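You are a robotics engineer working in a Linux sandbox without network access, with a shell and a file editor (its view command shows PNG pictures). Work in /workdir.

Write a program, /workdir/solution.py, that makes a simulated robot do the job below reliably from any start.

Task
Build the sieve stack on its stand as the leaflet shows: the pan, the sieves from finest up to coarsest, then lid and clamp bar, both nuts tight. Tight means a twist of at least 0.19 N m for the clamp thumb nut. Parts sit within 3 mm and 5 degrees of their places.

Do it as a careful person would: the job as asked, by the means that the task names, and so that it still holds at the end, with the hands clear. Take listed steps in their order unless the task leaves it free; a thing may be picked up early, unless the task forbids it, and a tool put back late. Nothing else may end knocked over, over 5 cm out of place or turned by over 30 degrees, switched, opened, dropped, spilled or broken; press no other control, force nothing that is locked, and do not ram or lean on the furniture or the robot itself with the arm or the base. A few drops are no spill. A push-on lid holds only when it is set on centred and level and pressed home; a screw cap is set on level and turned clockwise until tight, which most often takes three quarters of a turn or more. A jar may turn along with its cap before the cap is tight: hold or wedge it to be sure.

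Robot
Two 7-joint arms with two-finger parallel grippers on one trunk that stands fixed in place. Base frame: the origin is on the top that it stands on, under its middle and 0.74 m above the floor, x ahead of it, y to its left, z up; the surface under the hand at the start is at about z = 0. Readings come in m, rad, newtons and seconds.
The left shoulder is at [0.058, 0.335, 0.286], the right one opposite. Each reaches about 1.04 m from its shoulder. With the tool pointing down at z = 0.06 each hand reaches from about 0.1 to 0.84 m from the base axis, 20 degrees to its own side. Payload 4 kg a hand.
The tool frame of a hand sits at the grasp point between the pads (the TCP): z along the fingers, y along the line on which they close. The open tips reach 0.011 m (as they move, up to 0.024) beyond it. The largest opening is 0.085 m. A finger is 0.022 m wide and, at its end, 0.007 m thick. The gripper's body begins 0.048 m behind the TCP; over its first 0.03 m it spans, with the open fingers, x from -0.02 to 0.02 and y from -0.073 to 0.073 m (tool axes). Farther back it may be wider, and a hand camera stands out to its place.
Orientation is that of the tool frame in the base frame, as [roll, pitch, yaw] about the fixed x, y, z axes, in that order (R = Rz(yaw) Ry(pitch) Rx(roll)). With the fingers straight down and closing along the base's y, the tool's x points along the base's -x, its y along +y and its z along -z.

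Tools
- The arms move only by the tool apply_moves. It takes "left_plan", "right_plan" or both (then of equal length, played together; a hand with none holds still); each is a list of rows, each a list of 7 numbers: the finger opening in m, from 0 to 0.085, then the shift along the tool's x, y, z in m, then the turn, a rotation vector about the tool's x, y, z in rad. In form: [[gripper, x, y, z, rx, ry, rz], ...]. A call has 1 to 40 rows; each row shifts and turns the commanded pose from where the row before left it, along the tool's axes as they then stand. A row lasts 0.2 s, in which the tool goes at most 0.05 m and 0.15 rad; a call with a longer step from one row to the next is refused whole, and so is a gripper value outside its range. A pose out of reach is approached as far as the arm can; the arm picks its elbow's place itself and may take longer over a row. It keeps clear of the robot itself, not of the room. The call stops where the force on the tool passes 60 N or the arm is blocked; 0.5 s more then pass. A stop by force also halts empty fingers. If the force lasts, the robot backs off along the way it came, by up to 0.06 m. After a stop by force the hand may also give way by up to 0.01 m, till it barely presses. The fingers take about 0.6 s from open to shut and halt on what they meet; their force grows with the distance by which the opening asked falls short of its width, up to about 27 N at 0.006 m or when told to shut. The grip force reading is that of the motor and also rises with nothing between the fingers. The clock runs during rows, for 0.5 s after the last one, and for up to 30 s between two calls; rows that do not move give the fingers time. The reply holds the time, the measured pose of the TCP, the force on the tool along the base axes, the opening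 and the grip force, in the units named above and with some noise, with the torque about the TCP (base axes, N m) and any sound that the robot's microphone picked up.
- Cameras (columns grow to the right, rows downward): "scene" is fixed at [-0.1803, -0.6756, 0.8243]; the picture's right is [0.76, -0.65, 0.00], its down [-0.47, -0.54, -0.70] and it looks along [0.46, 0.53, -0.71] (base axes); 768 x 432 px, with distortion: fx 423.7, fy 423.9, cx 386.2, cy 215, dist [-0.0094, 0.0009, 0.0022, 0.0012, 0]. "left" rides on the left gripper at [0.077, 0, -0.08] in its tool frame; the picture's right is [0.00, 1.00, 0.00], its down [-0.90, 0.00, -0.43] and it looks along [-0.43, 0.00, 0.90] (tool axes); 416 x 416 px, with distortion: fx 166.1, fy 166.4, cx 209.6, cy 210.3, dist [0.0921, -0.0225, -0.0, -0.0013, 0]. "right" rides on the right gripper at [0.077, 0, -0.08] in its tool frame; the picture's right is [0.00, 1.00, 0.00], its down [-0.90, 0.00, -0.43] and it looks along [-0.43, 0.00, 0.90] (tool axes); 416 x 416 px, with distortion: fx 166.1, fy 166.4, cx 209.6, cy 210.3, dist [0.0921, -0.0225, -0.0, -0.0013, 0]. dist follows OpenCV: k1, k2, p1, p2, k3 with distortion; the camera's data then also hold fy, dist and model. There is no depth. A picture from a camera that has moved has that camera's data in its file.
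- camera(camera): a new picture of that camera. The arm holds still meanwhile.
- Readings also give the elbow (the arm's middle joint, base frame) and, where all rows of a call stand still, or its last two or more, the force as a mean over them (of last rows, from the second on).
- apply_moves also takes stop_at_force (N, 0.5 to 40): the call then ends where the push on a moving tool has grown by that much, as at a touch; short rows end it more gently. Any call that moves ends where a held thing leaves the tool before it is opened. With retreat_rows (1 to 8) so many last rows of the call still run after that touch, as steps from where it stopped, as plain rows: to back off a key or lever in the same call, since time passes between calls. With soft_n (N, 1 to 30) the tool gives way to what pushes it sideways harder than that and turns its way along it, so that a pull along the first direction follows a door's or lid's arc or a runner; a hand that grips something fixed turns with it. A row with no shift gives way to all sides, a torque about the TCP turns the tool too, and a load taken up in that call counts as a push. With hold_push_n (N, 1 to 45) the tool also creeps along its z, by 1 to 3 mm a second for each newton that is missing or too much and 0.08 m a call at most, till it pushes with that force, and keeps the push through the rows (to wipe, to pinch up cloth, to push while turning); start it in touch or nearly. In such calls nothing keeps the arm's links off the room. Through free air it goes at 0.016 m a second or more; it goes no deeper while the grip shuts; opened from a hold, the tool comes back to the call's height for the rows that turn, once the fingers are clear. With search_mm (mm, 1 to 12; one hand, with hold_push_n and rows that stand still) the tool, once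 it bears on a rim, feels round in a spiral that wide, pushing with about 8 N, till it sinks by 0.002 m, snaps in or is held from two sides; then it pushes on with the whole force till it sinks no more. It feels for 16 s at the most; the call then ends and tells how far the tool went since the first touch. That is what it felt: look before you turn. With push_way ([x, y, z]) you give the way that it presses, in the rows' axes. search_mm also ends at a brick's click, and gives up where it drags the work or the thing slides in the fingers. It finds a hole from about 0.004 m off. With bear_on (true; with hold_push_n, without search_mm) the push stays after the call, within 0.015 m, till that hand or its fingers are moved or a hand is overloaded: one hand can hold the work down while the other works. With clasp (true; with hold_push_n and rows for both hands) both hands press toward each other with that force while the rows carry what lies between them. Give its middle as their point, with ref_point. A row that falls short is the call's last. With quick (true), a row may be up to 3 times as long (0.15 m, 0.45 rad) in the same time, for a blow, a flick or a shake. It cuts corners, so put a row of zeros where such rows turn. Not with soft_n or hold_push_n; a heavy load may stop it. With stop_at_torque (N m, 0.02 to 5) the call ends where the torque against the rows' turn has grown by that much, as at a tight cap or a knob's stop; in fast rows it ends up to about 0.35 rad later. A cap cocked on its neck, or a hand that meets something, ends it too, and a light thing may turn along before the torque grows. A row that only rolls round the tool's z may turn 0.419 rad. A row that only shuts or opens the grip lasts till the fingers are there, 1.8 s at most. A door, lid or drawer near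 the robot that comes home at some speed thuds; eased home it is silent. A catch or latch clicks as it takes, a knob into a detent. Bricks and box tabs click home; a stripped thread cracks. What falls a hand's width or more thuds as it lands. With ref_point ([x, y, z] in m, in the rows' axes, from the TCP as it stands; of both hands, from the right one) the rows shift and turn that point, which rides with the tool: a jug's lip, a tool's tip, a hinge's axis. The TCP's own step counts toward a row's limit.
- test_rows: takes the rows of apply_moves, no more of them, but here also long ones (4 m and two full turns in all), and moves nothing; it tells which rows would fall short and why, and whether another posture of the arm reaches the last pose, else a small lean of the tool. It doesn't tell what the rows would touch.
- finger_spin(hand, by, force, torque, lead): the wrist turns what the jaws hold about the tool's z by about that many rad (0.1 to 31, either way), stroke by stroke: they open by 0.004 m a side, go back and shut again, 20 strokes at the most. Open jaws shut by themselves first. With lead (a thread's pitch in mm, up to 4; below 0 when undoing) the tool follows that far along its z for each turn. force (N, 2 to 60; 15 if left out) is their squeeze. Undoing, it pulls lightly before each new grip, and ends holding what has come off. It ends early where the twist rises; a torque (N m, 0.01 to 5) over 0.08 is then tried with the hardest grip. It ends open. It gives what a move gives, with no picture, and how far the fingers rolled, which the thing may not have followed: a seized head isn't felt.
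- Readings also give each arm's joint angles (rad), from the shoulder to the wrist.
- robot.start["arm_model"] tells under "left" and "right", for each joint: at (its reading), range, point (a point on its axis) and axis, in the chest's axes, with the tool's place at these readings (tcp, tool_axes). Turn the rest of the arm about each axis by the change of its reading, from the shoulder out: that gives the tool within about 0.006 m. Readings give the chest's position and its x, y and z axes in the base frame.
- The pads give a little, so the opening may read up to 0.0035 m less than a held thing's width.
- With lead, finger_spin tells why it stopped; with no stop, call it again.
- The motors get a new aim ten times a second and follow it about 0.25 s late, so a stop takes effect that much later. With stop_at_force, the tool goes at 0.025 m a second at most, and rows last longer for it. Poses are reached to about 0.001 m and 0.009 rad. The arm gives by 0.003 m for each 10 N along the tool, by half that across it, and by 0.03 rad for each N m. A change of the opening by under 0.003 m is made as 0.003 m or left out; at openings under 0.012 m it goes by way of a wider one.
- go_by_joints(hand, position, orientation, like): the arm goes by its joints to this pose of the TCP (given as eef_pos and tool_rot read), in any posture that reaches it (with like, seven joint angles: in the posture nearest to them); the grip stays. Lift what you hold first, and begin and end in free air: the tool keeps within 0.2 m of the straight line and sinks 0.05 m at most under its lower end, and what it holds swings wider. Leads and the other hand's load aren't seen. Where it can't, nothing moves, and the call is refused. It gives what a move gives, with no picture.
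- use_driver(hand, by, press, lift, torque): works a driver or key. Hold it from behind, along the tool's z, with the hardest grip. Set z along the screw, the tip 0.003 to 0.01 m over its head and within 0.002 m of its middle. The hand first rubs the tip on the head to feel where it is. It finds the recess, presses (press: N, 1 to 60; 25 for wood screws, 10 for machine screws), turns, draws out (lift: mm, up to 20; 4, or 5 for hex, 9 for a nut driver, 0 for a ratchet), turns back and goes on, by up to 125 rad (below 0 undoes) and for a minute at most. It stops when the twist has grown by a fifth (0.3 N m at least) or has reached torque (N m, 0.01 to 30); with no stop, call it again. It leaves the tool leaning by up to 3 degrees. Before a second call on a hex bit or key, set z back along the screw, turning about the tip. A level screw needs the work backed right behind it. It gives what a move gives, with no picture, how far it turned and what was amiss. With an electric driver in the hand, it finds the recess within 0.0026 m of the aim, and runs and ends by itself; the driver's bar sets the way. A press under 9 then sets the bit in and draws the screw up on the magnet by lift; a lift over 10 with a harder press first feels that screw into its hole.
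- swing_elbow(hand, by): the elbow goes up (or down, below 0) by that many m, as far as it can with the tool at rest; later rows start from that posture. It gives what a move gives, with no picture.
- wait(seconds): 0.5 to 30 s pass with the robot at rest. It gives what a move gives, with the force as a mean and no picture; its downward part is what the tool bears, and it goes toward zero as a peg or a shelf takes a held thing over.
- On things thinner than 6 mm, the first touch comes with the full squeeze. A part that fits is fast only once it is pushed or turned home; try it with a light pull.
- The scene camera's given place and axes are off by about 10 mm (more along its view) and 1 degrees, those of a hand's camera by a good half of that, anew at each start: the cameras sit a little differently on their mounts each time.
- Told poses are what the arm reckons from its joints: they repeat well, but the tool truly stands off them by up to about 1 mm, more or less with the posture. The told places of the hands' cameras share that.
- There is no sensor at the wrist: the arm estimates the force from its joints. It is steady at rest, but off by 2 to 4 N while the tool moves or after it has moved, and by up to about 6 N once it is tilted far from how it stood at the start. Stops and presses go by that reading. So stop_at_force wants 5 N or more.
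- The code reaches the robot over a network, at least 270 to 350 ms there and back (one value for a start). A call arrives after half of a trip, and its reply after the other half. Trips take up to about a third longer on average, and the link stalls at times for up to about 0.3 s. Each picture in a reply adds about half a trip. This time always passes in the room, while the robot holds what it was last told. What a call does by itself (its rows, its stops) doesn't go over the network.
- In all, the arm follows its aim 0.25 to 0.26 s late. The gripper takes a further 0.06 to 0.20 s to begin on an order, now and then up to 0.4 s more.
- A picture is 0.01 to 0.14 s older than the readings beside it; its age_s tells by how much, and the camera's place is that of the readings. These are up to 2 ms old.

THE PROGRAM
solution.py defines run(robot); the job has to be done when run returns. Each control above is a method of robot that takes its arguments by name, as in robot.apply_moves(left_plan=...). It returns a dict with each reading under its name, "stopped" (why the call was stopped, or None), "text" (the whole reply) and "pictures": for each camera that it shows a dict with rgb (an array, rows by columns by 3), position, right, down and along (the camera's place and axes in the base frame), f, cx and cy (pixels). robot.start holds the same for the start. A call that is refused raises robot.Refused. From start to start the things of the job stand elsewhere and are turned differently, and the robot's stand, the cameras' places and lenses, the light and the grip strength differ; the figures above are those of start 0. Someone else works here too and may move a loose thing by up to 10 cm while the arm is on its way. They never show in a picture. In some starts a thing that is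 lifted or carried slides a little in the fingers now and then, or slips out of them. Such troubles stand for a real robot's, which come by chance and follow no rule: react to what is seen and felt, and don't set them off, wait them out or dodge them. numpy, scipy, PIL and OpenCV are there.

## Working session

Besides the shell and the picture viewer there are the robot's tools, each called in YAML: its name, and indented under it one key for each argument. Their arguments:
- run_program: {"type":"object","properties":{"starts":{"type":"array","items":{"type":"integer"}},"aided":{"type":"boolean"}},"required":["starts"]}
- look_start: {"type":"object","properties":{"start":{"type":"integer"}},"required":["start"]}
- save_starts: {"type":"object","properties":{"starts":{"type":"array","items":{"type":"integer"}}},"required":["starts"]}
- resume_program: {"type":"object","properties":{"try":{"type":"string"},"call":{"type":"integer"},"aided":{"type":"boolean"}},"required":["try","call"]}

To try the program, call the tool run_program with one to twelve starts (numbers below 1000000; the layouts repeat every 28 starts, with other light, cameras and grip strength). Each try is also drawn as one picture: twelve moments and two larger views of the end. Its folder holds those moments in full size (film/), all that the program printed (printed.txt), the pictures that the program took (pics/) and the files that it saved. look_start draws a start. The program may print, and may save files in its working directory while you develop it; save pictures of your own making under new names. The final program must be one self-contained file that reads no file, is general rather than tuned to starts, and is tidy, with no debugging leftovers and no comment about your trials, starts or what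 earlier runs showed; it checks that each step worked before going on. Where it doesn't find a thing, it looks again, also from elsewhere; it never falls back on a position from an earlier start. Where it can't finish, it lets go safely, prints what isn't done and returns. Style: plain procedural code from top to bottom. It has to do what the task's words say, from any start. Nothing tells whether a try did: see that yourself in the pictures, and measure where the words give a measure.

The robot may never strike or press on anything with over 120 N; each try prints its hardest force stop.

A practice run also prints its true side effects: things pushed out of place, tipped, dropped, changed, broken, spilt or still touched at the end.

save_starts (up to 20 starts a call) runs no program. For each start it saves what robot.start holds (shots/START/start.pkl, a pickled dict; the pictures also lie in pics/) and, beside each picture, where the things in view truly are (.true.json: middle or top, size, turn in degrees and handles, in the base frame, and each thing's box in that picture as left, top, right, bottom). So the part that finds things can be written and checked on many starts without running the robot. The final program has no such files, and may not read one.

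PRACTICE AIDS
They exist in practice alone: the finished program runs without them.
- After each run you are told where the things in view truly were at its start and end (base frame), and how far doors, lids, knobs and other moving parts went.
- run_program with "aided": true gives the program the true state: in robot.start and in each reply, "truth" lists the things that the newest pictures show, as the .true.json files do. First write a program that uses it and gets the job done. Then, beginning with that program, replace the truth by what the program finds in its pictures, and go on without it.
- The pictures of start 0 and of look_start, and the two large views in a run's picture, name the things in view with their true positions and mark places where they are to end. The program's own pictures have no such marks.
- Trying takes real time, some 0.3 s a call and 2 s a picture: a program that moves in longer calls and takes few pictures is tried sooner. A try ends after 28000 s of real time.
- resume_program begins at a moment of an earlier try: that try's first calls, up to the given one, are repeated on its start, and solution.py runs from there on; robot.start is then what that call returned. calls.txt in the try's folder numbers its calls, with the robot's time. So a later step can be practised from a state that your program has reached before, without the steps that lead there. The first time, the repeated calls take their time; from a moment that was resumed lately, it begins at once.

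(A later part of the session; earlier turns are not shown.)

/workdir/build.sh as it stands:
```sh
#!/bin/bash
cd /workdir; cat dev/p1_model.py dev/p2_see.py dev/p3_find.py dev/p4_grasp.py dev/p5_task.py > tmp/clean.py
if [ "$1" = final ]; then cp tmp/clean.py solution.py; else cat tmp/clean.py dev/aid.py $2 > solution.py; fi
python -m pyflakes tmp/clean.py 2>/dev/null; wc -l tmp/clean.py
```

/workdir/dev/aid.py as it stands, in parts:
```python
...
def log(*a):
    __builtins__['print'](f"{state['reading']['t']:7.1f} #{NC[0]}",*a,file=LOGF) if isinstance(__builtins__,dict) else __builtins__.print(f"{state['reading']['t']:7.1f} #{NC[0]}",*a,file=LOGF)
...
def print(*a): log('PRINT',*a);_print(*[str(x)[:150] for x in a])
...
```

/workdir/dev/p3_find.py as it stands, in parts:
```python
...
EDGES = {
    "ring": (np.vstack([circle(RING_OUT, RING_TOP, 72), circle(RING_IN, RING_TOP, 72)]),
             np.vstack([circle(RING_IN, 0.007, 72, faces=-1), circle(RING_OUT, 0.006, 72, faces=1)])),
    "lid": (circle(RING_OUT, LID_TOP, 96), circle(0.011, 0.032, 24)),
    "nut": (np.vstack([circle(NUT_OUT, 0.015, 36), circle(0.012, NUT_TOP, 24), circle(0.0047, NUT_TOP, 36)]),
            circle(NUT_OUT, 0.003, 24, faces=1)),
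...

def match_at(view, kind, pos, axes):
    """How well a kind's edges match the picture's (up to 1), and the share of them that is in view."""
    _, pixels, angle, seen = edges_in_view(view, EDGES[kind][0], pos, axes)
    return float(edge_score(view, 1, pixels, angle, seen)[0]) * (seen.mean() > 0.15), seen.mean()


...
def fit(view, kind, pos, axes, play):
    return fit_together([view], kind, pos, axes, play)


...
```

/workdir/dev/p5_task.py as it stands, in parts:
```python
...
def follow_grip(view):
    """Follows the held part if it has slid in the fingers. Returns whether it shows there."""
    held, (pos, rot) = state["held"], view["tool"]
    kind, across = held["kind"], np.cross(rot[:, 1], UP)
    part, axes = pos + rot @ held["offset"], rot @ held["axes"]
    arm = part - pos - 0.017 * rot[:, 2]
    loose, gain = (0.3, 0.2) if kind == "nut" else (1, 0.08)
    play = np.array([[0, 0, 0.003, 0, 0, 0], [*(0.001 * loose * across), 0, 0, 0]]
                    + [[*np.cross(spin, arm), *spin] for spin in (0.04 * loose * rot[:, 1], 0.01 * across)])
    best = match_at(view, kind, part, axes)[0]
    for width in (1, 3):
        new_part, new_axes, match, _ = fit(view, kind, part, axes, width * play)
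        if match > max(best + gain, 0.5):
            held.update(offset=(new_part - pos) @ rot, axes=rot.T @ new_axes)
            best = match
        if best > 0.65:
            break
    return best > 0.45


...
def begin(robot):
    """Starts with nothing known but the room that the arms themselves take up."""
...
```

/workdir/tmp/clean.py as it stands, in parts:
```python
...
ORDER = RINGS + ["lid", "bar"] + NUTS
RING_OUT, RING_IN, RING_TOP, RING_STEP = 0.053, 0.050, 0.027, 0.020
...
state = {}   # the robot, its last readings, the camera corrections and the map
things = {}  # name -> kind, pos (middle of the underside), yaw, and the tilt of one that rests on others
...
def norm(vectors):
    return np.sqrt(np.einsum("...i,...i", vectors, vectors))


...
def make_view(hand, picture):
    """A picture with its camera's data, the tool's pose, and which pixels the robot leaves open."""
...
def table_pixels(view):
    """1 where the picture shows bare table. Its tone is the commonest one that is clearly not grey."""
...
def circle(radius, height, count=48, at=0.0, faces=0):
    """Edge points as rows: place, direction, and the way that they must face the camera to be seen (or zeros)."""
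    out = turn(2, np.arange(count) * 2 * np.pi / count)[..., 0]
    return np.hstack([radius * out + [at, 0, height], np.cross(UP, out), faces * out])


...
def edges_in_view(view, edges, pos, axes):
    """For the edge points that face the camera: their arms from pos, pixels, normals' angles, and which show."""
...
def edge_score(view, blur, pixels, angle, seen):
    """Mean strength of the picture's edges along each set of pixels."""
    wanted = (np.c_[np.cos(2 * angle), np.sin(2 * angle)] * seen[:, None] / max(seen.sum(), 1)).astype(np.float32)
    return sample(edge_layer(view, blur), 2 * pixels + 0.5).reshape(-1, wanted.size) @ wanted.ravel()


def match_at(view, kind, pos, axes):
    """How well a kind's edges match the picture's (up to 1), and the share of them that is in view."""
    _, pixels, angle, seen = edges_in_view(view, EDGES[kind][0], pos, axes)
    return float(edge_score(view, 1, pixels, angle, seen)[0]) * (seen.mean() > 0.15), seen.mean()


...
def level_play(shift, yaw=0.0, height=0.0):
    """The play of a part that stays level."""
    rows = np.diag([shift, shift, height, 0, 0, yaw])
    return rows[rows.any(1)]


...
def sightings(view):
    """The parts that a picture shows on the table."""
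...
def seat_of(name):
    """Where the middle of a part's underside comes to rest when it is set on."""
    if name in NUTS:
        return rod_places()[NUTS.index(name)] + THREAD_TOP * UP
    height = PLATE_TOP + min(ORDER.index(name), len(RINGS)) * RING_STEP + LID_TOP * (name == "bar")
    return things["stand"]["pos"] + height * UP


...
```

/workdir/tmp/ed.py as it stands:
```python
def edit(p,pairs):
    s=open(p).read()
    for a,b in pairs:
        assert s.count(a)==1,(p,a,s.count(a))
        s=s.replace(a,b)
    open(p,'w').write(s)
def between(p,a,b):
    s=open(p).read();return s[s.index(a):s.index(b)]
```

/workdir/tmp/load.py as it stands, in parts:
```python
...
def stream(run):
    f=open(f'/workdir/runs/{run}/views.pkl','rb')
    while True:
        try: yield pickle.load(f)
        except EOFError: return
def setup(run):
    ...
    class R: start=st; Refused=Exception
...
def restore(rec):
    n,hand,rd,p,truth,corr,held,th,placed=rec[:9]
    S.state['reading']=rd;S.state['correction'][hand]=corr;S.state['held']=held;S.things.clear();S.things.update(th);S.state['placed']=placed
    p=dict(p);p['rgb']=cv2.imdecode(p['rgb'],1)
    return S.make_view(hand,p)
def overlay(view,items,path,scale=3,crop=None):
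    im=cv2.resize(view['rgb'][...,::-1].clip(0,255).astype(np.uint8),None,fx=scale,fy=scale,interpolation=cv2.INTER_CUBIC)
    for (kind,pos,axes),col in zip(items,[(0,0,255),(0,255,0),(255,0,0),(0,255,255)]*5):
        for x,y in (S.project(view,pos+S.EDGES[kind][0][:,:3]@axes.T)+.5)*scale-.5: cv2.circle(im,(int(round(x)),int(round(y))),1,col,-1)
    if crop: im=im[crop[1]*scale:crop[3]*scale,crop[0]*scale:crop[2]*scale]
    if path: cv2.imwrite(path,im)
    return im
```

View /workdir/tmp/o.png

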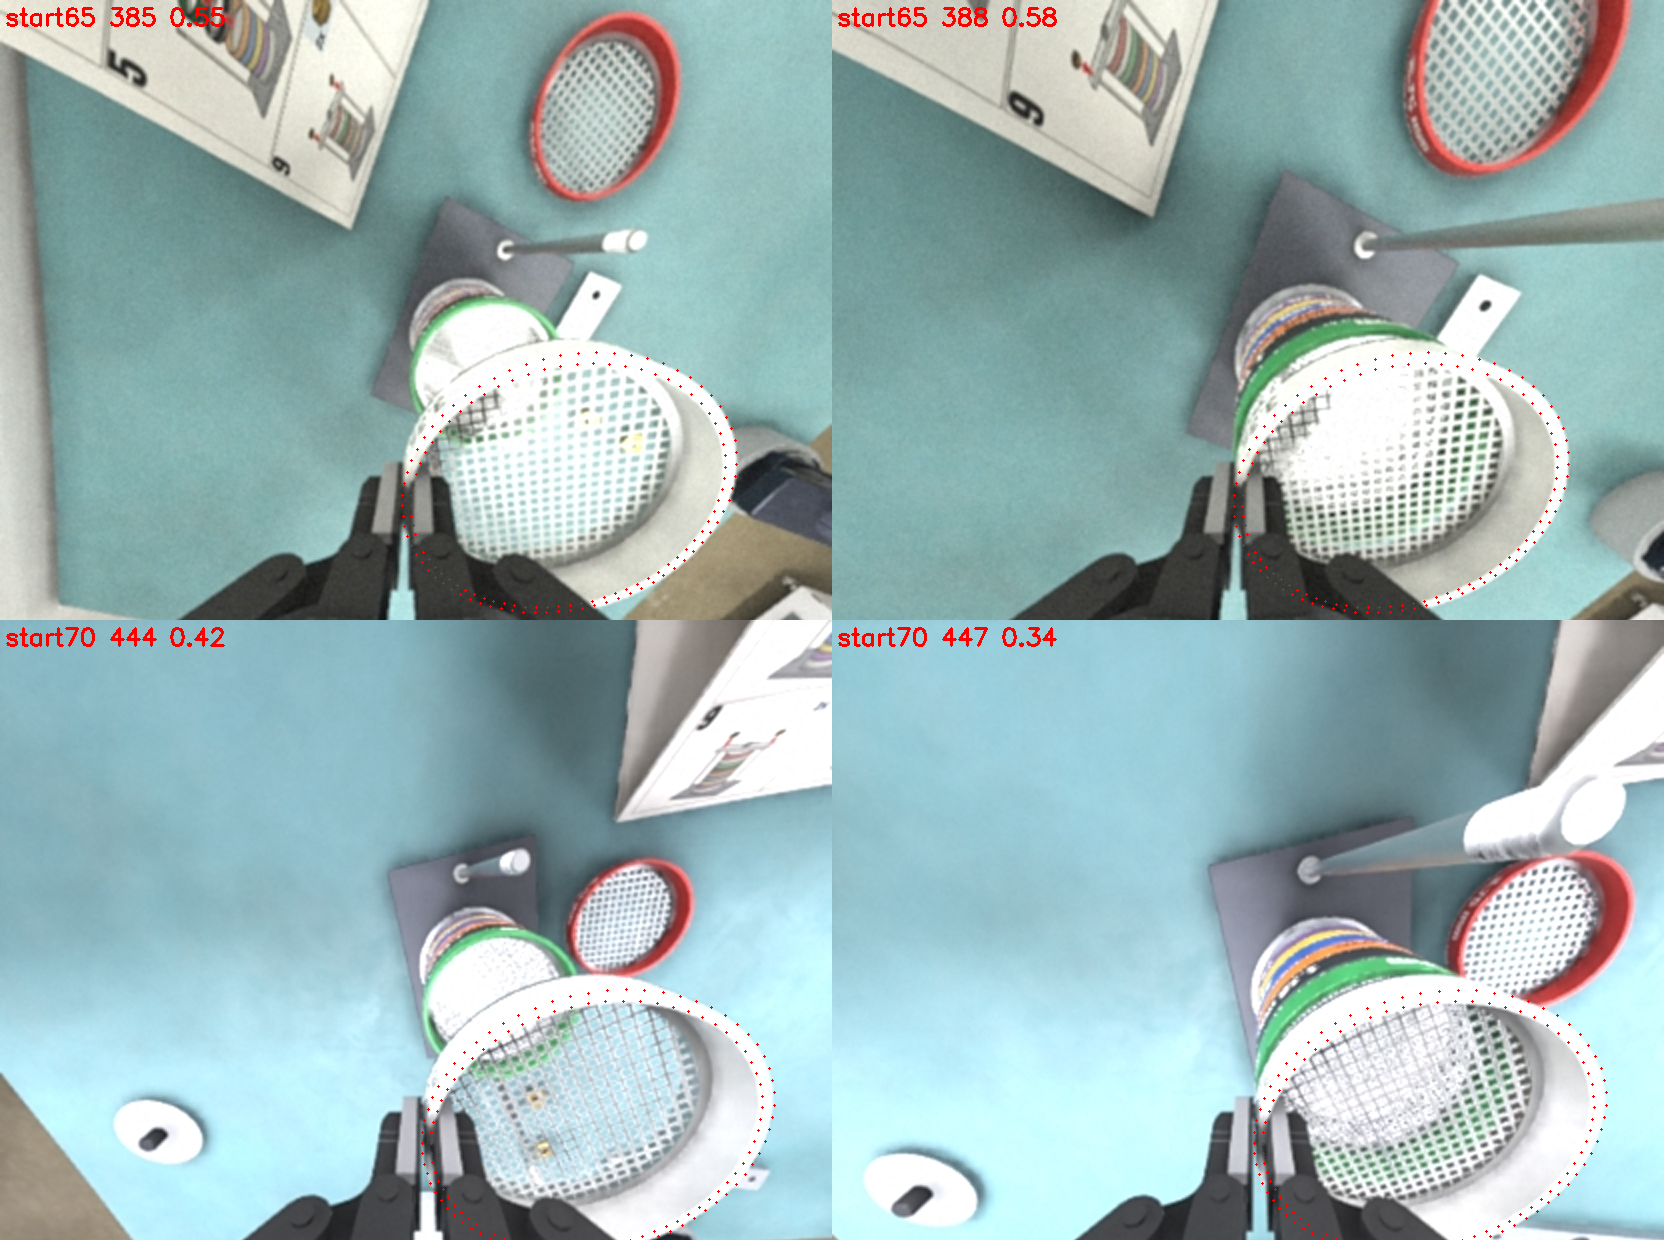

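```bash
cd /workdir/tmp && nproc && free -g | head -2 && cat > h1.py <<'E'
from load import *
import glob,os
from multiprocessing import Pool
cv2.setNumThreads(1)
def one(run):
    out=[];setup(run)
    for rec in stream(run):
        h=rec[6]
        if not h or h['hand']!=rec[1] or not rec[4]: continue
        v=restore(rec);pos,R=v['tool'];k=h['kind']
        m=S.match_at(v,k,pos+R@h['offset'],R@h['axes'])[0]
        c=pos+R@(h['offset']+h['axes'][:,2]*{'ring':.013,'lid':.016,'nut':.008,'bar':.006}[k])
        key={'ring':('sieve','pan')}.get(k,(k,));T=[t for t in rec[4] if t['name'].split()[-1] in key]
        if not T: continue
        if m<.72 or (h['name']=='white' and m<.8):
            v.pop('edges',None);v['rgb']=v['rgb'].astype(np.uint8);v['range']=v['range'].astype(np.float16);del v['open']
            out.append((run,rec[0],v,h,rec[5],[(t['centre'],t['tilt']) for t in T],m))
    return out
if __name__=='__main__':
    runs=[os.path.basename(p) for q in('016','017','018','027','029','030') for p in glob.glob(f'../runs/{q}_*') if os.path.exists(p+'/views.pkl')]
    with Pool(os.cpu_count()) as P: R=sum(P.map(one,runs,1),[])
    pickle.dump(R,open('inhand.pkl','wb'));import collections;print(len(R),collections.Counter(r[3]['name'] for r in R))
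E
OMP_NUM_THREADS=1 timeout 570 python h1.py 2>&1 | tail -5
```

```text
2
               total        used        free      shared  buff/cache   available
Mem:               3           0           3           0           0           3
    return self._map_async(func, iterable, mapstar, chunksize).get()
           ~~~~~~~~~~~~~~~~~~~~~~~~~~~~~~~~~~~~~~~~~~~~~~~~~~~~~~~^^
    raise self._value
KeyError: 'edges'
```

```bash
cd /workdir/tmp && sed -i "s/v.pop('edges',None);v\['rgb'\]=v\['rgb'\].astype(np.uint8);v\['range'\]=v\['range'\].astype(np.float16);del v\['open'\]/v={k:x for k,x in v.items() if k not in('edges','open')};v['rgb']=v['rgb'].astype(np.uint8);v['range']=v['range'].astype(np.float16)/" h1.py && OMP_NUM_THREADS=1 timeout 570 python h1.py 2>&1 | tail -5; ls -la inhand.pkl
```

```text
682 Counter({'second nut': 253, 'white': 143, 'first nut': 117, 'bar': 48, 'pan': 34, 'black': 29, 'lid': 12, 'orange': 12, 'green': 10, 'purple': 9, 'blue': 9, 'red': 4, 'yellow': 2})
-rw-r--r-- 1 agent agent 591106853 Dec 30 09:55 inhand.pkl
```

```bash
cd /workdir/tmp && cat > h2.py <<'E'
from load import *
cv2.setNumThreads(1)
R=[r for r in pickle.load(open('inhand.pkl','rb')) if r[3]['kind']=='ring']
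pickle.dump(R,open('inhand_ring.pkl','wb'))
setup('030_start65')
def part_score(v,edges,p,a):
    _,px,an,seen=S.edges_in_view(v,edges,p,a);return float(S.edge_score(v,1,px,an,seen)[0])
for run,n,v,h,corr,T,m in R:
    if h['name']!='white' or (run=='030_start65' and 390<n<480) or m>.62: continue
    v=dict(v,rgb=v['rgb'].astype(np.float32),range=v['range'].astype(np.float32));S.state['correction'][v['hand']]=corr
    pos,Rt=v['tool'];p,a=pos+Rt@h['offset'],Rt@h['axes'];c=p+a[:,2]*.013
    t=min(T,key=lambda t:S.norm(np.array(t[0])-c))
    print(run[:3],run[9:],n,f"{m:.2f}",' '.join(f"{part_score(v,e,p,a):.2f}" for e in(S.circle(.053,.027,72),S.circle(.05,.027,72),S.circle(.05,.007,72,faces=-1),S.circle(.053,.006,72,faces=1),S.circle(.053,.007,72,faces=1),S.circle(.05,.006,72,faces=-1),S.circle(.05,.009,72,faces=-1))),((c-t[0])*1000).round(1),t[1])
E
python h2.py | head -50
```

```text
016 9 409 0.60 0.63 0.57 0.36 0.54 0.60 0.35 0.83 [-0.4  0.1  0.6] 0
017 25 408 0.59 0.64 0.54 0.52 0.66 0.51 0.50 0.87 [ 0.4 -0.2 -0.6] 1
018 31 424 0.55 0.62 0.49 0.28 0.68 0.77 0.41 0.91 [ 0.5  0.  -0.6] 0
018 30 452 0.47 0.15 0.80 0.35 0.76 0.82 0.09 0.21 [ 0.3 -0.6 -0.6] 0
027 48 387 0.47 0.61 0.34 0.41 0.56 0.46 0.42 0.81 [ 0.8 -0.2 -0.1] 0
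027 49 385 0.60 0.60 0.59 0.28 0.81 0.78 0.37 0.58 [-0.   0.5 -0.7] 0
029 59 457 0.19 0.27 0.12 0.36 0.22 0.19 0.41 0.14 [-0. -1.  7.] 1
029 59 459 0.10 0.14 0.06 0.30 0.18 0.16 0.37 0.18 [-0.2 -0.9  7. ] 1
030 64 400 0.53 0.54 0.52 0.34 0.76 0.79 0.45 0.60 [0.6 0.  0.2] 0
030 64 402 0.55 0.51 0.58 0.37 0.69 0.68 0.59 0.63 [ 1.6  0.2 -0.6] 0
030 68 385 0.60 0.62 0.59 0.36 0.79 0.79 0.40 0.69 [-0.5  0.2  0.2] 0
030 65 388 0.61 0.61 0.61 0.19 0.67 0.64 0.06 0.50 [-0.2 -0.5 -0.8] 0
030 65 390 0.59 0.62 0.56 0.54 0.55 0.54 0.42 0.42 [ 0.8 -4.3 -6. ] 11
030 65 484 0.50 0.63 0.38 0.32 0.49 0.62 0.23 0.76 [-0.5 -1.1  0.3] 0
030 65 489 0.56 0.63 0.47 0.26 0.67 0.85 0.23 0.71 [-0.2 -0.2  0.4] 0
030 70 442 0.53 0.58 0.47 0.42 0.80 0.80 0.39 0.90 [ 0.3  0.3 -0.2] 0
030 70 444 0.50 0.54 0.46 0.37 0.79 0.87 0.38 0.89 [ 0.2 -0.1 -0.4] 1
030 70 447 0.44 0.48 0.40 0.46 0.54 0.52 0.58 0.85 [ 0.5 -0.6 -0.1] 1
030 70 449 0.43 0.33 0.53 0.02 0.76 0.76 0.06 0.16 [  3.6   0.5 -21.4] 7
030 70 451 0.51 0.40 0.63 0.12 0.75 0.71 0.06 0.03 [  1.6   0.5 -21.2] 5
030 70 453 0.52 0.43 0.61 0.10 0.74 0.79 0.12 0.03 [  1.2   1.  -21.5] 5
030 70 458 0.55 0.42 0.68 0.04 -0.02 -0.03 0.04 0.05 [  1.1  -0.5 -21.5] 1
030 70 490 0.48 0.60 0.36 0.45 0.77 0.82 0.24 0.77 [ 0.7  0.1 -0.3] 0
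030 70 492 0.51 0.58 0.44 0.44 0.74 0.83 0.25 0.74 [ 0.8  0.1 -0.7] 0
030 70 495 0.54 0.56 0.52 0.50 0.61 0.62 0.36 0.57 [ 1.2 -0.6 -0.4] 0
030 70 497 0.57 0.58 0.56 0.50 0.63 0.59 0.35 0.57 [ 0.8 -0.5 -0.6] 0
030 70 500 0.51 0.54 0.48 0.53 0.80 0.92 0.17 0.35 [ 0.6  0.3 -1.3] 0
```

```bash
cd /workdir/tmp && cat > h3.py <<'E'
from load import *
import collections
cv2.setNumThreads(1)
def part_score(v,edges,p,a):
    _,px,an,seen=S.edges_in_view(v,edges,p,a);return float(S.edge_score(v,1,px,an,seen)[0])
D=collections.defaultdict(list);Z=np.arange(0,.0121,.001)
for run in ('030_start64','030_start67','029_start60','030_start70'):
    setup(run);cnt=collections.Counter()
    for rec in stream(run):
        h=rec[6]
        if not h or h['kind']!='ring' or h['hand']!=rec[1] or cnt[h['name']]>3: continue
        v=restore(rec);pos,R=v['tool'];p,a=pos+R@h['offset'],R@h['axes']
        if S.match_at(v,'ring',p,a)[0]<.75: continue
        cnt[h['name']]+=1
        D[h['name']].append([[part_score(v,S.circle(r,z,72,faces=f),p,a) for z in Z] for r,f in((.05,-1),(.053,1))])
for k,v in D.items():
    m=np.mean(v,0);print(f"{k:7}",len(v),'in',(m[0]*100).round().astype(int),'out',(m[1]*100).round().astype(int))
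E
python h3.py | tail -12
```

```text
Traceback (most recent call last):
  File "/workdir/tmp/h3.py", line 15, in <module>
    D[h['name']].append([[part_score(v,S.circle(r,z,72,faces=f),p,a) for z in Z] for r,f in((.05,-1),(.053,1))])
                          ~~~~~~~~~~^^^^^^^^^^^^^^^^^^^^^^^^^^^^^^^^
  File "/workdir/tmp/h3.py", line 5, in part_score
    _,px,an,seen=S.edges_in_view(v,edges,p,a);return float(S.edge_score(v,1,px,an,seen)[0])
                 ~~~~~~~~~~~~~~~^^^^^^^^^^^^^
  File "/workdir/tmp/clean.py", line 628, in edges_in_view
    seen = sample(view["range"], pixels, cv2.INTER_NEAREST) > norm(pos + arms - camera[0])
           ~~~~~~^^^^^^^^^^^^^^^^^^^^^^^^^^^^^^^^^^^^^^^^^^
  File "/workdir/tmp/clean.py", line 439, in sample
    flat = pixels.reshape(-1, pixels.shape[-2], 2).astype(np.float32)
           ~~~~~~~~~~~~~~^^^^^^^^^^^^^^^^^^^^^^^^^
ValueError: cannot reshape array of size 0 into shape (0,2)
```

```bash
cd /workdir/tmp && python - <<'E'
s=open('h3.py').read()
s=s.replace("    _,px,an,seen=S.edges_in_view(v,edges,p,a);return float(S.edge_score(v,1,px,an,seen)[0])","""    try: _,px,an,seen=S.edges_in_view(v,edges,p,a);return float(S.edge_score(v,1,px,an,seen)[0])
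    except ValueError: return np.nan""").replace("np.mean(v,0)","np.nanmean(v,0)")
open('h3.py','w').write(s)
E
python h3.py | tail -12
```

```text
pan     16 in [39 43 49 53 58 65 71 69 68 60 74 56 45] out [31 32 36 38 38 43 59 70 70 65 51 43 39]
purple  16 in [26 27 28 32 34 44 54 43 35 41 42 31 26] out [49 52 52 54 56 55 65 74 77 69 65 65 60]
yellow  16 in [41 40 37 40 46 49 55 56 51 58 54 38 35] out [50 54 59 65 70 76 83 88 90 89 88 84 82]
blue    16 in [25 30 32 30 32 39 49 44 35 48 52 33 28] out [46 51 52 56 63 73 79 82 84 81 77 78 75]
orange  16 in [18 16 18 23 29 47 48 39 32 49 52 32 30] out [41 43 49 55 62 71 81 88 87 86 84 84 82]
black   16 in [17 21 41 67 64 56 65 57 38 40 46 24 18] out [52 56 61 64 67 71 74 77 74 73 72 69 68]
green   16 in [20 20 24 43 58 55 59 57 44 53 57 38 30] out [51 50 48 49 52 55 66 74 79 74 66 64 63]
white   12 in [ 8 -4 13 19 28 25 27 34 34 47 67 52 43] out [53 54 55 56 59 62 68 75 79 75 85 90 83]
red     16 in [15 16 21 26 32 30 38 35 42 69 70 51 44] out [29 33 35 37 41 50 63 70 73 75 77 77 78]
```

```bash
cd /workdir && PYTHONPATH=tmp python - <<'E'
from ed import *
edit('dev/p3_find.py',[
("circle(RING_IN, 0.007, 72, faces=-1), circle(RING_OUT, 0.006, 72, faces=1)","circle(RING_IN, 0.0095, 72, faces=-1), circle(RING_OUT, 0.007, 72, faces=1)"),
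('''def match_at(view, kind, pos, axes):
    """How well a kind's edges match the picture's (up to 1), and the share of them that is in view."""
    _, pixels, angle, seen = edges_in_view(view, EDGES[kind][0], pos, axes)
''','''def match_at(view, kind, pos, axes, further=False):
    """How well a kind's edges match the picture's (up to 1), and the share of them that is in view."""
    _, pixels, angle, seen = edges_in_view(view, np.vstack(EDGES[kind][:1 + further]), pos, axes)
''')])
E
./build.sh dev; cd tmp; cat > h4.py <<'E'
from load import *
from multiprocessing import Pool
cv2.setNumThreads(1)
R=pickle.load(open('inhand_ring.pkl','rb'));setup('030_start65')
def one(i):
    run,n,v,h,corr,T,m=R[i]
    v=dict(v,rgb=v['rgb'].astype(np.float32),range=v['range'].astype(np.float32));S.state['correction'][v['hand']]=corr
    pos,rot=v['tool'];kind=h['kind'];across=np.cross(rot[:,1],S.UP);part,axes=pos+rot@h['offset'],rot@h['axes'];arm=part-pos-.017*rot[:,2]
    play=np.array([[0,0,.003,0,0,0],[*(.001*across),0,0,0]]+[[*np.cross(s,arm),*s] for s in(.04*rot[:,1],.01*across)])
    def d(p,a):
        c=p+a[:,2]*.013;t=min(T,key=lambda t:S.norm(np.array(t[0])-c) if abs(t[0][2]-c[2])<9 else 9)
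        t=max([t for t in T if S.norm(np.array(t[0][:2])-c[:2])<.02] or [t],key=lambda t:t[0][2])
        return 1000*S.norm(c-t[0]),S.match_at(v,kind,p,a)[0],S.match_at(v,kind,p,a,True)[0]
    return [d(part,axes)]+[d(*S.fit(v,kind,part,axes,w*play)[:2]) for w in(1,3,3,3)]
with Pool(2) as P: O=np.array(P.map(one,range(len(R))))
pickle.dump(([(r[0],r[1],r[3]['name']) for r in R],O),open('h4.pkl','wb'))
E
OMP_NUM_THREADS=1 timeout 570 python h4.py | tail; cat > h5.py <<'E'
import pickle,numpy as np
np.set_printoptions(precision=2,suppress=True,linewidth=170)
N,O=pickle.load(open('h4.pkl','rb'))
ok=O[:,0,0]<2.2
print('start right:',ok.sum(),' top match pct',np.percentile(O[ok,0,1],[0,2,10]),'whole',np.percentile(O[ok,0,2],[0,2,10]))
for i in np.flatnonzero(ok):
    bad=(O[i,1:,0]>2.8)
    if bad.any(): j=1+np.argmax(np.where(bad,O[i,1:,2],-9));print('FALSE',N[i],O[i,0],O[i,j])
for i in np.flatnonzero(~ok):
    if N[i][0]=='030_start65' and 392<N[i][1]<470 and N[i][1]%3: continue
    print('slid',N[i][0][4:],*N[i][1:],*O[i,:3])
E
python h5.py | cut -c1-130 | head -70
```

```text
1836 tmp/clean.py
start right: 173  top match pct [0.3  0.45 0.51] whole [0.39 0.48 0.54]
FALSE ('017_start24', 110, 'pan') [0.54 0.59 0.59] [12.81  0.58  0.56]
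FALSE ('029_start58', 407, 'white') [1.91 0.74 0.75] [3.62 0.69 0.7 ]
FALSE ('030_start65', 388, 'white') [0.97 0.61 0.63] [4.97 0.65 0.65]
FALSE ('030_start65', 489, 'white') [0.48 0.56 0.65] [4.65 0.57 0.59]
FALSE ('030_start65', 495, 'white') [1.32 0.65 0.68] [4.23 0.65 0.64]
FALSE ('030_start70', 447, 'white') [0.75 0.44 0.54] [21.11  0.67  0.58]
FALSE ('030_start70', 500, 'white') [1.46 0.51 0.62] [19.3  0.6  0.5]
slid start18 144 pan [2.73 0.54 0.58] [1.58 0.91 0.8 ] [1.92 0.95 0.84]
slid start26 421 red [2.36 0.5  0.53] [0.51 0.89 0.84] [0.49 0.89 0.84]
slid start26 423 red [2.26 0.48 0.49] [0.17 0.89 0.78] [0.19 0.89 0.78]
slid start22 122 pan [2.47 0.6  0.65] [1.1  0.96 0.93] [1.25 0.95 0.94]
slid start9 285 orange [2.85 0.34 0.39] [0.55 0.94 0.85] [0.53 0.94 0.85]
slid start9 287 orange [3.76 0.33 0.39] [0.79 0.95 0.86] [0.79 0.95 0.85]
slid start9 319 black [2.44 0.41 0.39] [1.09 0.89 0.8 ] [1.08 0.89 0.8 ]
slid start9 321 black [2.77 0.37 0.37] [0.66 0.86 0.77] [0.65 0.86 0.77]
slid start25 330 black [2.47 0.38 0.38] [0.87 0.85 0.74] [0.88 0.85 0.74]
slid start25 333 black [4.52 0.23 0.27] [1.26 0.87 0.78] [1.26 0.87 0.78]
slid start27 188 yellow [4.51 0.31 0.38] [1.17 0.95 0.89] [1.15 0.95 0.89]
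slid start27 190 yellow [4.32 0.33 0.39] [0.99 0.95 0.88] [0.97 0.95 0.88]
slid start13 260 orange [2.33 0.56 0.58] [0.86 0.92 0.82] [0.81 0.92 0.81]
slid start13 262 orange [2.26 0.53 0.56] [0.44 0.91 0.81] [0.43 0.91 0.81]
slid start31 267 blue [2.21 0.64 0.61] [1.24 0.88 0.74] [1.23 0.88 0.75]
slid start31 269 blue [2.28 0.55 0.54] [0.61 0.9  0.75] [0.61 0.9  0.75]
slid start42 277 orange [3.96 0.28 0.36] [0.72 0.92 0.84] [0.75 0.92 0.85]
slid start42 279 orange [4.45 0.28 0.36] [0.59 0.91 0.86] [0.57 0.91 0.86]
slid start36 120 pan [2.52 0.69 0.59] [1.83 0.83 0.71] [1.84 0.82 0.7 ]
slid start49 149 purple [4.02 0.36 0.37] [0.52 0.88 0.77] [0.5  0.88 0.77]
slid start49 216 blue [6.65 0.31 0.32] [1.06 0.9  0.83] [1.07 0.9  0.82]
slid start49 218 blue [6.6  0.29 0.31] [0.85 0.91 0.83] [0.85 0.91 0.83]
slid start49 254 orange [4.5  0.5  0.52] [1.07 0.91 0.83] [1.04 0.91 0.83]
slid start49 256 orange [4.72 0.49 0.54] [1.1  0.89 0.85] [1.1  0.89 0.85]
slid start29 126 pan [2.61 0.57 0.6 ] [1.25 0.9  0.81] [1.7  0.9  0.82]
slid start59 383 black [3.21 0.21 0.27] [0.99 0.84 0.75] [0.99 0.84 0.75]
slid start59 385 black [2.73 0.22 0.26] [1.07 0.84 0.73] [1.05 0.84 0.72]
slid start59 457 white [7.11 0.19 0.18] [1.39 0.86 0.8 ] [1.45 0.86 0.8 ]
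slid start59 459 white [7.04 0.1  0.12] [1.4  0.85 0.82] [1.4  0.85 0.82]
slid start62 243 blue [2.35 0.36 0.4 ] [0.94 0.93 0.83] [1.   0.93 0.83]
slid start63 474 red [4.77 0.45 0.5 ] [1.63 0.85 0.81] [1.57 0.85 0.81]
slid start63 476 red [5.25 0.38 0.46] [1.98 0.86 0.78] [2.1  0.86 0.78]
slid start57 104 pan [2.39 0.59 0.6 ] [1.05 0.88 0.8 ] [2.25 0.85 0.8 ]
slid start64 104 pan [3.3  0.29 0.36] [1.84 0.87 0.8 ] [1.83 0.87 0.8 ]
slid start64 106 pan [2.67 0.32 0.39] [1.62 0.85 0.78] [1.6  0.86 0.77]
slid start64 111 pan [2.77 0.66 0.65] [2.26 0.86 0.78] [2.23 0.86 0.78]
slid start68 302 black [6.16 0.15 0.19] [0.95 0.87 0.72] [0.91 0.87 0.72]
slid start68 304 black [6.12 0.2  0.22] [1.45 0.83 0.7 ] [1.45 0.83 0.7 ]
slid start65 116 pan [6.5  0.23 0.19] [0.97 0.91 0.78] [1.   0.9  0.78]
slid start65 119 pan [7.03 0.17 0.17] [2.29 0.91 0.81] [1.79 0.92 0.82]
slid start65 123 pan [3.31 0.59 0.57] [1.31 0.91 0.81] [1.51 0.91 0.81]
slid start65 390 white [7.42 0.59 0.55] [7.72 0.6  0.54] [8.91 0.6  0.57]
slid start65 392 white [6.64 0.6  0.58] [7.   0.61 0.58] [7.01 0.61 0.58]
slid start65 396 white [8.37 0.37 0.41] [7.08 0.66 0.59] [7.95 0.69 0.62]
slid start65 402 white [7.21 0.66 0.62] [7.99 0.7  0.64] [8.96 0.72 0.66]
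slid start65 408 white [5.5  0.36 0.41] [7.72 0.73 0.65] [8.35 0.73 0.67]
slid start65 414 white [7.35 0.46 0.49] [8.73 0.64 0.61] [8.81 0.63 0.61]
slid start65 420 white [8.16 0.62 0.61] [8.24 0.67 0.63] [9.52 0.65 0.63]
slid start65 426 white [8.85 0.57 0.6 ] [8.28 0.59 0.6 ] [8.18 0.59 0.6 ]
slid start65 432 white [8.91 0.66 0.66] [9.15 0.7  0.67] [9.3  0.67 0.66]
slid start65 438 white [9.72 0.39 0.44] [8.43 0.62 0.62] [8.95 0.62 0.62]
slid start65 444 white [9.65 0.62 0.62] [9.79 0.63 0.63] [8.72 0.64 0.63]
slid start65 453 white [9.81 0.57 0.57] [10.51  0.61  0.58] [8.   0.65 0.6 ]
slid start70 449 white [21.68  0.43  0.43] [21.46  0.56  0.46] [25.25  0.54  0.5 ]
slid start70 451 white [21.29  0.51  0.43] [20.41  0.55  0.48] [20.27  0.55  0.48]
slid start70 453 white [21.55  0.52  0.44] [21.22  0.53  0.45] [25.38  0.55  0.47]
slid start70 458 white [21.5   0.55  0.35] [21.    0.56  0.36] [5.45 0.54 0.49]
```

```bash
cd /workdir && PYTHONPATH=tmp python - <<'E'
from ed import *
edit('dev/p5_task.py',[
('''    best = match_at(view, kind, part, axes)[0]
    for width in (1, 3):
        new_part, new_axes, match, _ = fit(view, kind, part, axes, width * play)
        if match > max(best + gain, 0.5):
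''','''    best = match_at(view, kind, part, axes, further=True)[0]
    for width in (1, 3):
        new_part, new_axes, _, _ = fit(view, kind, part, axes, width * play)
        match = match_at(view, kind, new_part, new_axes, further=True)[0]
        if match > max(best + gain, 0.5):
'''),("    return best > 0.45\n","    return best > 0.4\n")])
E
./build.sh dev; cat dev_bak7/p[1-5]*.py > tmp/old7.py; cd tmp; cat > h6.py <<'E'
from load import *
import old7,collections
cv2.setNumThreads(1)
R=pickle.load(open('inhand.pkl','rb'));setup('030_start65');old7.state.update(S.state);old7.state['edged']=[]
O=[]
for run,n,v0,h0,corr,T,m in R:
    if (run=='030_start65' and 389<n<470) or (run=='030_start70' and 448<n<470) or run=='018_start31': continue
    row=[]
    for M in(old7,S):
        v=dict(v0,rgb=v0['rgb'].astype(np.float32),range=v0['range'].astype(np.float32));M.state['correction'][v['hand']]=corr
        h=M.state['held']=dict(h0);ok=M.follow_grip(v);pos,rot=v['tool'];k=h['kind']
        c=pos+rot@(h['offset']+h['axes'][:,2]*{'ring':.013,'lid':.016,'nut':.008,'bar':.006}[k])
        t=min(T,key=lambda t:S.norm(np.array(t[0])-c));t=max([t for t in T if S.norm(np.array(t[0][:2])-c[:2])<.02] or [t],key=lambda t:t[0][2])
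        row+=[ok,1000*S.norm(c-t[0]),abs(np.degrees(np.arccos((rot@h['axes'])[2,2]))-t[1])]
    O.append((k,run,n,h['name'],row))
for k in('ring','lid','bar','nut'):
    A=np.array([o[4] for o in O if o[0]==k]);print(k,len(A),'notok',(1-A[:,[0,3]]).sum(0),'err',A[:,[1,4]].mean(0),'>2.8',(A[:,[1,4]]>2.8).sum(0),'tilt',A[:,[2,5]].mean(0),(A[:,[2,5]]>3).sum(0))
for o in O:
    r=o[4]
    if not r[3] or r[4]>2.8 or r[5]>3.5: print(o[1:4],np.round(r,1))
E
OMP_NUM_THREADS=1 timeout 570 python h6.py | head -40
```

```text
1837 tmp/clean.py
ring 208 notok [0. 0.] err [1.2274 1.0805] >2.8 [2 0] tilt [0.4975 0.4419] [2 0]
lid 12 notok [0. 0.] err [0.894  1.0024] >2.8 [0 0] tilt [0.6829 0.7689] [0 0]
bar 47 notok [1. 1.] err [1.4343 1.0594] >2.8 [2 1] tilt [0.4516 0.3702] [1 0]
nut 291 notok [0. 0.] err [0.9651 0.9603] >2.8 [2 3] tilt [0.6169 0.574 ] [8 6]
('016_start18', 599, 'bar') [0.  1.4 0.1 0.  1.4 0.1]
('016_start9', 632, 'first nut') [1.  3.3 1.7 1.  3.2 1.5]
('016_start9', 634, 'first nut') [1.  4.3 1.6 1.  4.2 1.5]
('016_start9', 636, 'first nut') [1.  2.8 1.5 1.  3.  1.4]
('017_start13', 521, 'bar') [1.  4.  0.4 1.  4.  0.4]
('029_start59', 670, 'second nut') [1.  1.5 4.8 1.  1.5 4.8]
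('029_start59', 672, 'second nut') [1.  1.2 4.8 1.  1.2 4.8]
('029_start59', 674, 'second nut') [1.  1.4 3.5 1.  1.4 3.5]
('029_start59', 676, 'second nut') [1.  1.3 4.8 1.  1.3 4.8]
('029_start59', 678, 'second nut') [1.  1.2 4.7 1.  1.2 4.7]
('030_start69', 612, 'second nut') [1.  0.8 3.7 1.  0.8 3.7]
```

```bash
cd /workdir/tmp && rm -f inhand.pkl && cat > h7.py <<'E'
from load import *
import old7,re,glob,os,collections
from multiprocessing import Pool
cv2.setNumThreads(1)
def one(run):
    setup(run);old7.state.update(S.state);old7.state['edged']=[];W={};out=[]
    for l in open(f'../runs/{run}/log.txt'):
        m=re.search(r'#(\d+)\s+fit (find_top|track|check_seat) ring',l)
        if m: W[int(m[1])]=m[2]
    for rec in stream(run):
        n=rec[0];T=[np.array(t['centre']) for t in rec[4] or [] if t['name'].split()[-1] in('sieve','pan')]
        if not T: continue
        if n<26 and run>'029':
            v=restore(rec);rec_corr=pickle.load(open(f'../runs/{run}/map.pkl','rb'))[0]['correction']
            row=[]
            for M in(old7,S):
                M.state['correction']=dict(rec_corr);M.state['reading']=S.state['reading']
                F=[f for f in M.sightings({k:x for k,x in v.items() if k!='edges'}) if f['kind']=='ring' and np.argmin(f['misfits'])<9]
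                e=np.array([min(S.norm((t-f['pos'])[:2]) for t in T) for f in F])*1000;row+=[len(F),(e>5).sum(),e.clip(0,10).sum()]
            out.append(('sight',run,n,row))
        if n not in W: continue
        v=restore(rec);who=W[n];pos,rot=v['tool']
        rings={k:t for k,t in S.things.items() if t['kind']=='ring'}
        if who=='find_top': name=[k for k in S.state['placed'] if k in rings][-1];p=rings[name]['pos'];play=S.level_play(.002)
        else:
            name=S.ORDER[len(S.state['placed'])]
            if name not in rings: continue
            p=rings[name]['pos'] if who=='track' else S.seat_of(name);play=S.level_play(.005) if who=='track' else S.ASKEW/2
        t=min(T,key=lambda t:S.norm(t-p-[0,0,.0135]))
        if S.norm(t-p-[0,0,.0135])>.02: continue
        row=[]
        for M in(old7,S):
            M.state['correction']=S.state['correction']
            o=M.fit({k:x for k,x in v.items() if k!='edges'},'ring',p,S.LEVEL,play);row+=[1000*S.norm((o[0]+o[1][:,2]*.0135-t)[:2]),o[2],np.arccos(min(o[1][2,2],1))]
        out.append((who,run,n,row,name))
    return out
if __name__=='__main__':
    runs=[os.path.basename(p) for q in('029','030') for p in glob.glob(f'../runs/{q}_*')]+['017_start10','018_start40']
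    with Pool(2) as P: O=sum(P.map(one,runs,1),[])
    print('sight',np.sum([o[3] for o in O if o[0]=='sight'],0))
    for w in('find_top','track','check_seat'):
        A=np.array([o[3] for o in O if o[0]==w]);print(w,len(A),'err',A[:,[0,3]].mean(0),(A[:,[0,3]]>2.6).sum(0),'low match',(A[:,[1,4]]<.6).sum(0),A[:,[1,4]].min(0),'tilt>.03',(A[:,[2,5]]>.03).sum(0))
    for o in O:
        if o[0]!='sight' and (max(o[3][0],o[3][3])>2.6 or min(o[3][1],o[3][4])<.6): print(o[0],o[1][4:],o[2],o[4],np.round(o[3],2))
E
OMP_NUM_THREADS=1 timeout 575 python h7.py 2>&1 | head -50
```

```text
sight [383.      29.     917.1934 384.      33.     938.0286]
find_top 341 err [1.2212 1.2076] [17 16] low match [0 0] [0.6295 0.63  ] tilt>.03 [0 0]
track 339 err [1.0548 1.0535] [4 4] low match [1 1] [0.548  0.5459] tilt>.03 [0 0]
check_seat 163 err [0.9895 0.9838] [1 1] low match [1 1] [0.5821 0.5869] tilt>.03 [1 1]
find_top start63 125 pan [3.84 0.85 0.   3.88 0.85 0.  ]
find_top start63 146 pan [4.36 0.85 0.   4.35 0.85 0.  ]
find_top start63 148 pan [4.21 0.88 0.   4.19 0.88 0.  ]
find_top start60 184 purple [2.8  0.92 0.   2.78 0.92 0.  ]
find_top start60 203 purple [2.8  0.91 0.   2.78 0.91 0.  ]
find_top start60 243 yellow [2.64 0.98 0.   2.64 0.98 0.  ]
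find_top start64 123 pan [3.   0.98 0.   2.99 0.98 0.  ]
find_top start64 142 pan [2.95 0.95 0.   2.96 0.95 0.  ]
find_top start64 163 purple [2.88 0.97 0.   2.91 0.97 0.  ]
find_top start64 181 purple [3.2  0.94 0.   3.26 0.94 0.  ]
find_top start64 200 yellow [2.62 0.98 0.   2.61 0.98 0.  ]
track start64 209 blue [2.87 0.92 0.   2.87 0.92 0.  ]
track start64 211 blue [3.04 0.91 0.   3.04 0.91 0.  ]
find_top start64 220 yellow [2.8  0.98 0.   2.81 0.98 0.  ]
find_top start72 204 purple [3.58 0.87 0.   3.49 0.88 0.  ]
find_top start72 223 purple [3.89 0.88 0.   3.83 0.88 0.  ]
check_seat start65 457 white [4.64 0.68 0.02 4.66 0.67 0.02]
track start65 467 white [3.32 0.79 0.   3.3  0.79 0.  ]
track start65 469 white [6.42 0.63 0.   6.4  0.63 0.  ]
track start70 392 white [1.14 0.55 0.   1.11 0.55 0.  ]
check_seat start70 502 white [0.9  0.58 0.   0.87 0.59 0.  ]
find_top start10 180 purple [3.19 0.86 0.   0.75 0.88 0.  ]
find_top start40 143 pan [3.22 0.86 0.   3.2  0.86 0.  ]
find_top start40 145 pan [4.01 0.84 0.   3.54 0.85 0.  ]
```

```bash
cd /workdir/tmp && ls ../shots | tr '\n' ' '; cat > k1.py <<'E'
from load import *
import glob,os
rows=[]
for p in glob.glob('../shots/*/start.pkl')+glob.glob('../runs/0[1-9][0-9]_*/start.pkl'):
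    st=pickle.load(open(p,'rb'));n=int(p.split('/')[-2].split('start')[-1])
    if n in [r[0] for r in rows] or 'left' not in st['pictures'] or st['t']>1: continue
    class R: start=st; Refused=Exception
    S.begin(R);row=[n]
    for h in S.HANDS:
        v=S.make_view(h,st['pictures'][h]);t=S.table_pixels(v);g=v['rgb'][...,1]
        noise=np.median(abs(g-cv2.GaussianBlur(g,(0,0),1.5))[t>0])
        row+=[np.exp(v['table_tone'][2])-6,*v['table_tone'][:2],noise,np.percentile(abs(cv2.Laplacian(cv2.GaussianBlur(g,(0,0),.7),cv2.CV_32F)),99.5)/np.median(g)*100]
    rows.append(row)
A=np.array(rows);np.save('k1.npy',A);print(len(A))
for j,name in enumerate(['bright','g-r','b-g','noise','sharp']):
    x=np.r_[A[:,1+j],A[:,6+j]];ids=[f"{int(n)}{h}" for h in'LR' for n in A[:,0]];o=np.argsort(x)
    print(name,np.percentile(x,[5,50,95]).round(2),'low',[(ids[i],round(float(x[i]),2)) for i in o[:6]],'high',[(ids[i],round(float(x[i]),2)) for i in o[::-1][:8]])
E
python k1.py
```

```text
0 1 10 11 12 13 14 15 16 17 18 19 2 20 21 22 23 24 25 26 27 3 4 5 6 7 8 9 60
bright [130.55 158.01 191.74] low [('9L', 112.5), ('23R', 113.28), ('23L', 119.88), ('51L', 127.65), ('61R', 129.49), ('55L', 130.06)] high [('70L', 221.48), ('19L', 211.36), ('11R', 203.83), ('27R', 201.07), ('22R', 193.86), ('42R', 192.24), ('30L', 191.71), ('1L', 185.03)]
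g-r [0.17 0.23 0.28] low [('42R', 0.12), ('72L', 0.15), ('0L', 0.15), ('6R', 0.15), ('4R', 0.16), ('30L', 0.17)] high [('36L', 0.34), ('18L', 0.31), ('23L', 0.29), ('56R', 0.29), ('32L', 0.29), ('18R', 0.29), ('31L', 0.28), ('56L', 0.28)]
b-g [-0.07 -0.02  0.07] low [('15R', -0.09), ('4R', -0.08), ('26L', -0.08), ('66R', -0.08), ('57R', -0.07), ('4L', -0.07)] high [('56L', 0.09), ('36L', 0.09), ('23L', 0.09), ('23R', 0.08), ('56R', 0.08), ('18L', 0.08), ('70R', 0.07), ('18R', 0.07)]
noise [0.58 0.91 1.54] low [('31R', 0.54), ('12R', 0.54), ('21L', 0.56), ('55R', 0.56), ('42L', 0.56), ('70L', 0.57)] high [('18R', 1.64), ('57L', 1.63), ('16L', 1.61), ('69L', 1.6), ('15L', 1.57), ('65R', 1.56), ('72R', 1.54), ('58R', 1.54)]
sharp [21.01 33.15 48.84] low [('42L', 16.62), ('30L', 18.49), ('36L', 19.01), ('68L', 19.62), ('2R', 19.89), ('5R', 20.04)] high [('19R', 57.23), ('26L', 56.06), ('55L', 54.2), ('11L', 53.79), ('64R', 53.6), ('59R', 50.67), ('23L', 48.74), ('32R', 48.65)]
```

```bash
cd /workdir/tmp && cat > k2.py <<'E'
from load import *
import re
run=sys.argv[1];setup(run);W={}
for l in open(f'../runs/{run}/log.txt'):
    m=re.search(r'#(\d+)\s+fit (\w+) (\w+) d .* m ([\d.]+) seen',l)
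    if m and float(m[4])<.66: print(m[1],m[2],m[3],m[4],end='; ')
print()
ims=[]
for rec in stream(run):
    if rec[0] in map(int,sys.argv[2:]):
        v=restore(rec);t=S.things['white'];p=t['pos'] if t['pos'][2]<.01 else S.seat_of('white')
        for g in(1,1.1,1.2):
            w=dict(v,rgb=(v['rgb']*g).clip(0,255));w.pop('edges',None);o=S.fit(w,'ring',p,S.LEVEL,S.level_play(.005))
            print(rec[0],g,((o[0]-p)*1000).round(1),round(o[2],2),round(S.match_at(w,'ring',*o[:2],True)[0],2))
            if g==1: ims.append(overlay(w,[('ring',*o[:2])],None,1))
cv2.imwrite('o.png',np.hstack(ims))
E
python k2.py 030_start70 392 431 478 502; grep -n -E "find_again|survey|get_bear" ../runs/030_start70/log.txt | cut -c1-330
```

```text
135 track ring 0.09; 135 track ring 0.11; 392 track ring 0.54; 431 track ring 0.65; 437 take_hold ring 0.63; 502 check_seat ring 0.58; 712 find_rod rod 0.48; 794 turn_nut nut 0.55; 805 turn_nut nut 0.61; 818 turn_nut nut 0.60; 828 turn_nut nut 0.62; 841 turn_nut nut 0.61; 851 turn_nut nut 0.55; 
392 1 [1.7 0.7 0. ] 0.54 0.6
392 1.1 [1.5 0.5 0. ] 0.41 0.47
392 1.2 [1.3 0.3 0. ] 0.31 0.38
431 1 [ 1.8 -5.3  0. ] 0.65 0.7
431 1.1 [ 1.4 -5.7  0. ] 0.46 0.54
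431 1.2 [ 8.6 -4.3  0. ] 0.45 0.44
478 1 [-1.8  3.6  0. ] 0.8 0.8
478 1.1 [-1.8  3.5  0. ] 0.71 0.73
478 1.2 [-1.8  3.   0. ] 0.54 0.62
502 1 [-0.4  0.1  0. ] 0.57 0.67
502 1.1 [-0.4  0.   0. ] 0.49 0.61
502 1.2 [-0.5  0.   0. ] 0.33 0.51
1:  117.0 #39 survey 13 views cpu 13.4
4:  219.2 #83 get_bearings pan [ 0.417 -0.334] e2; purple [0.239 0.297] e1; yellow [ 0.421 -0.172] e1; blue [0.138 0.562] e1; orange [0.244 0.017] e0; black [0.501 0.546] e1; green [ 0.264 -0.175] e2; white [0.375 0.366] e1; red [0.468 0.071] e1; lid [0.284 0.662] e0; bar [ 0.112 -0.039] e1; first nut [0.177 0.149] e1; second nu
39:  355.9 #144 find_again purple [0.2525 0.3747 0.    ] cpu 0.9
196:  809.1 #421 find_again white [0.3754 0.3723 0.    ] cpu 5.6
222:  889.1 #468 find_again white [0.4612 0.3987 0.    ] cpu 1.1
```

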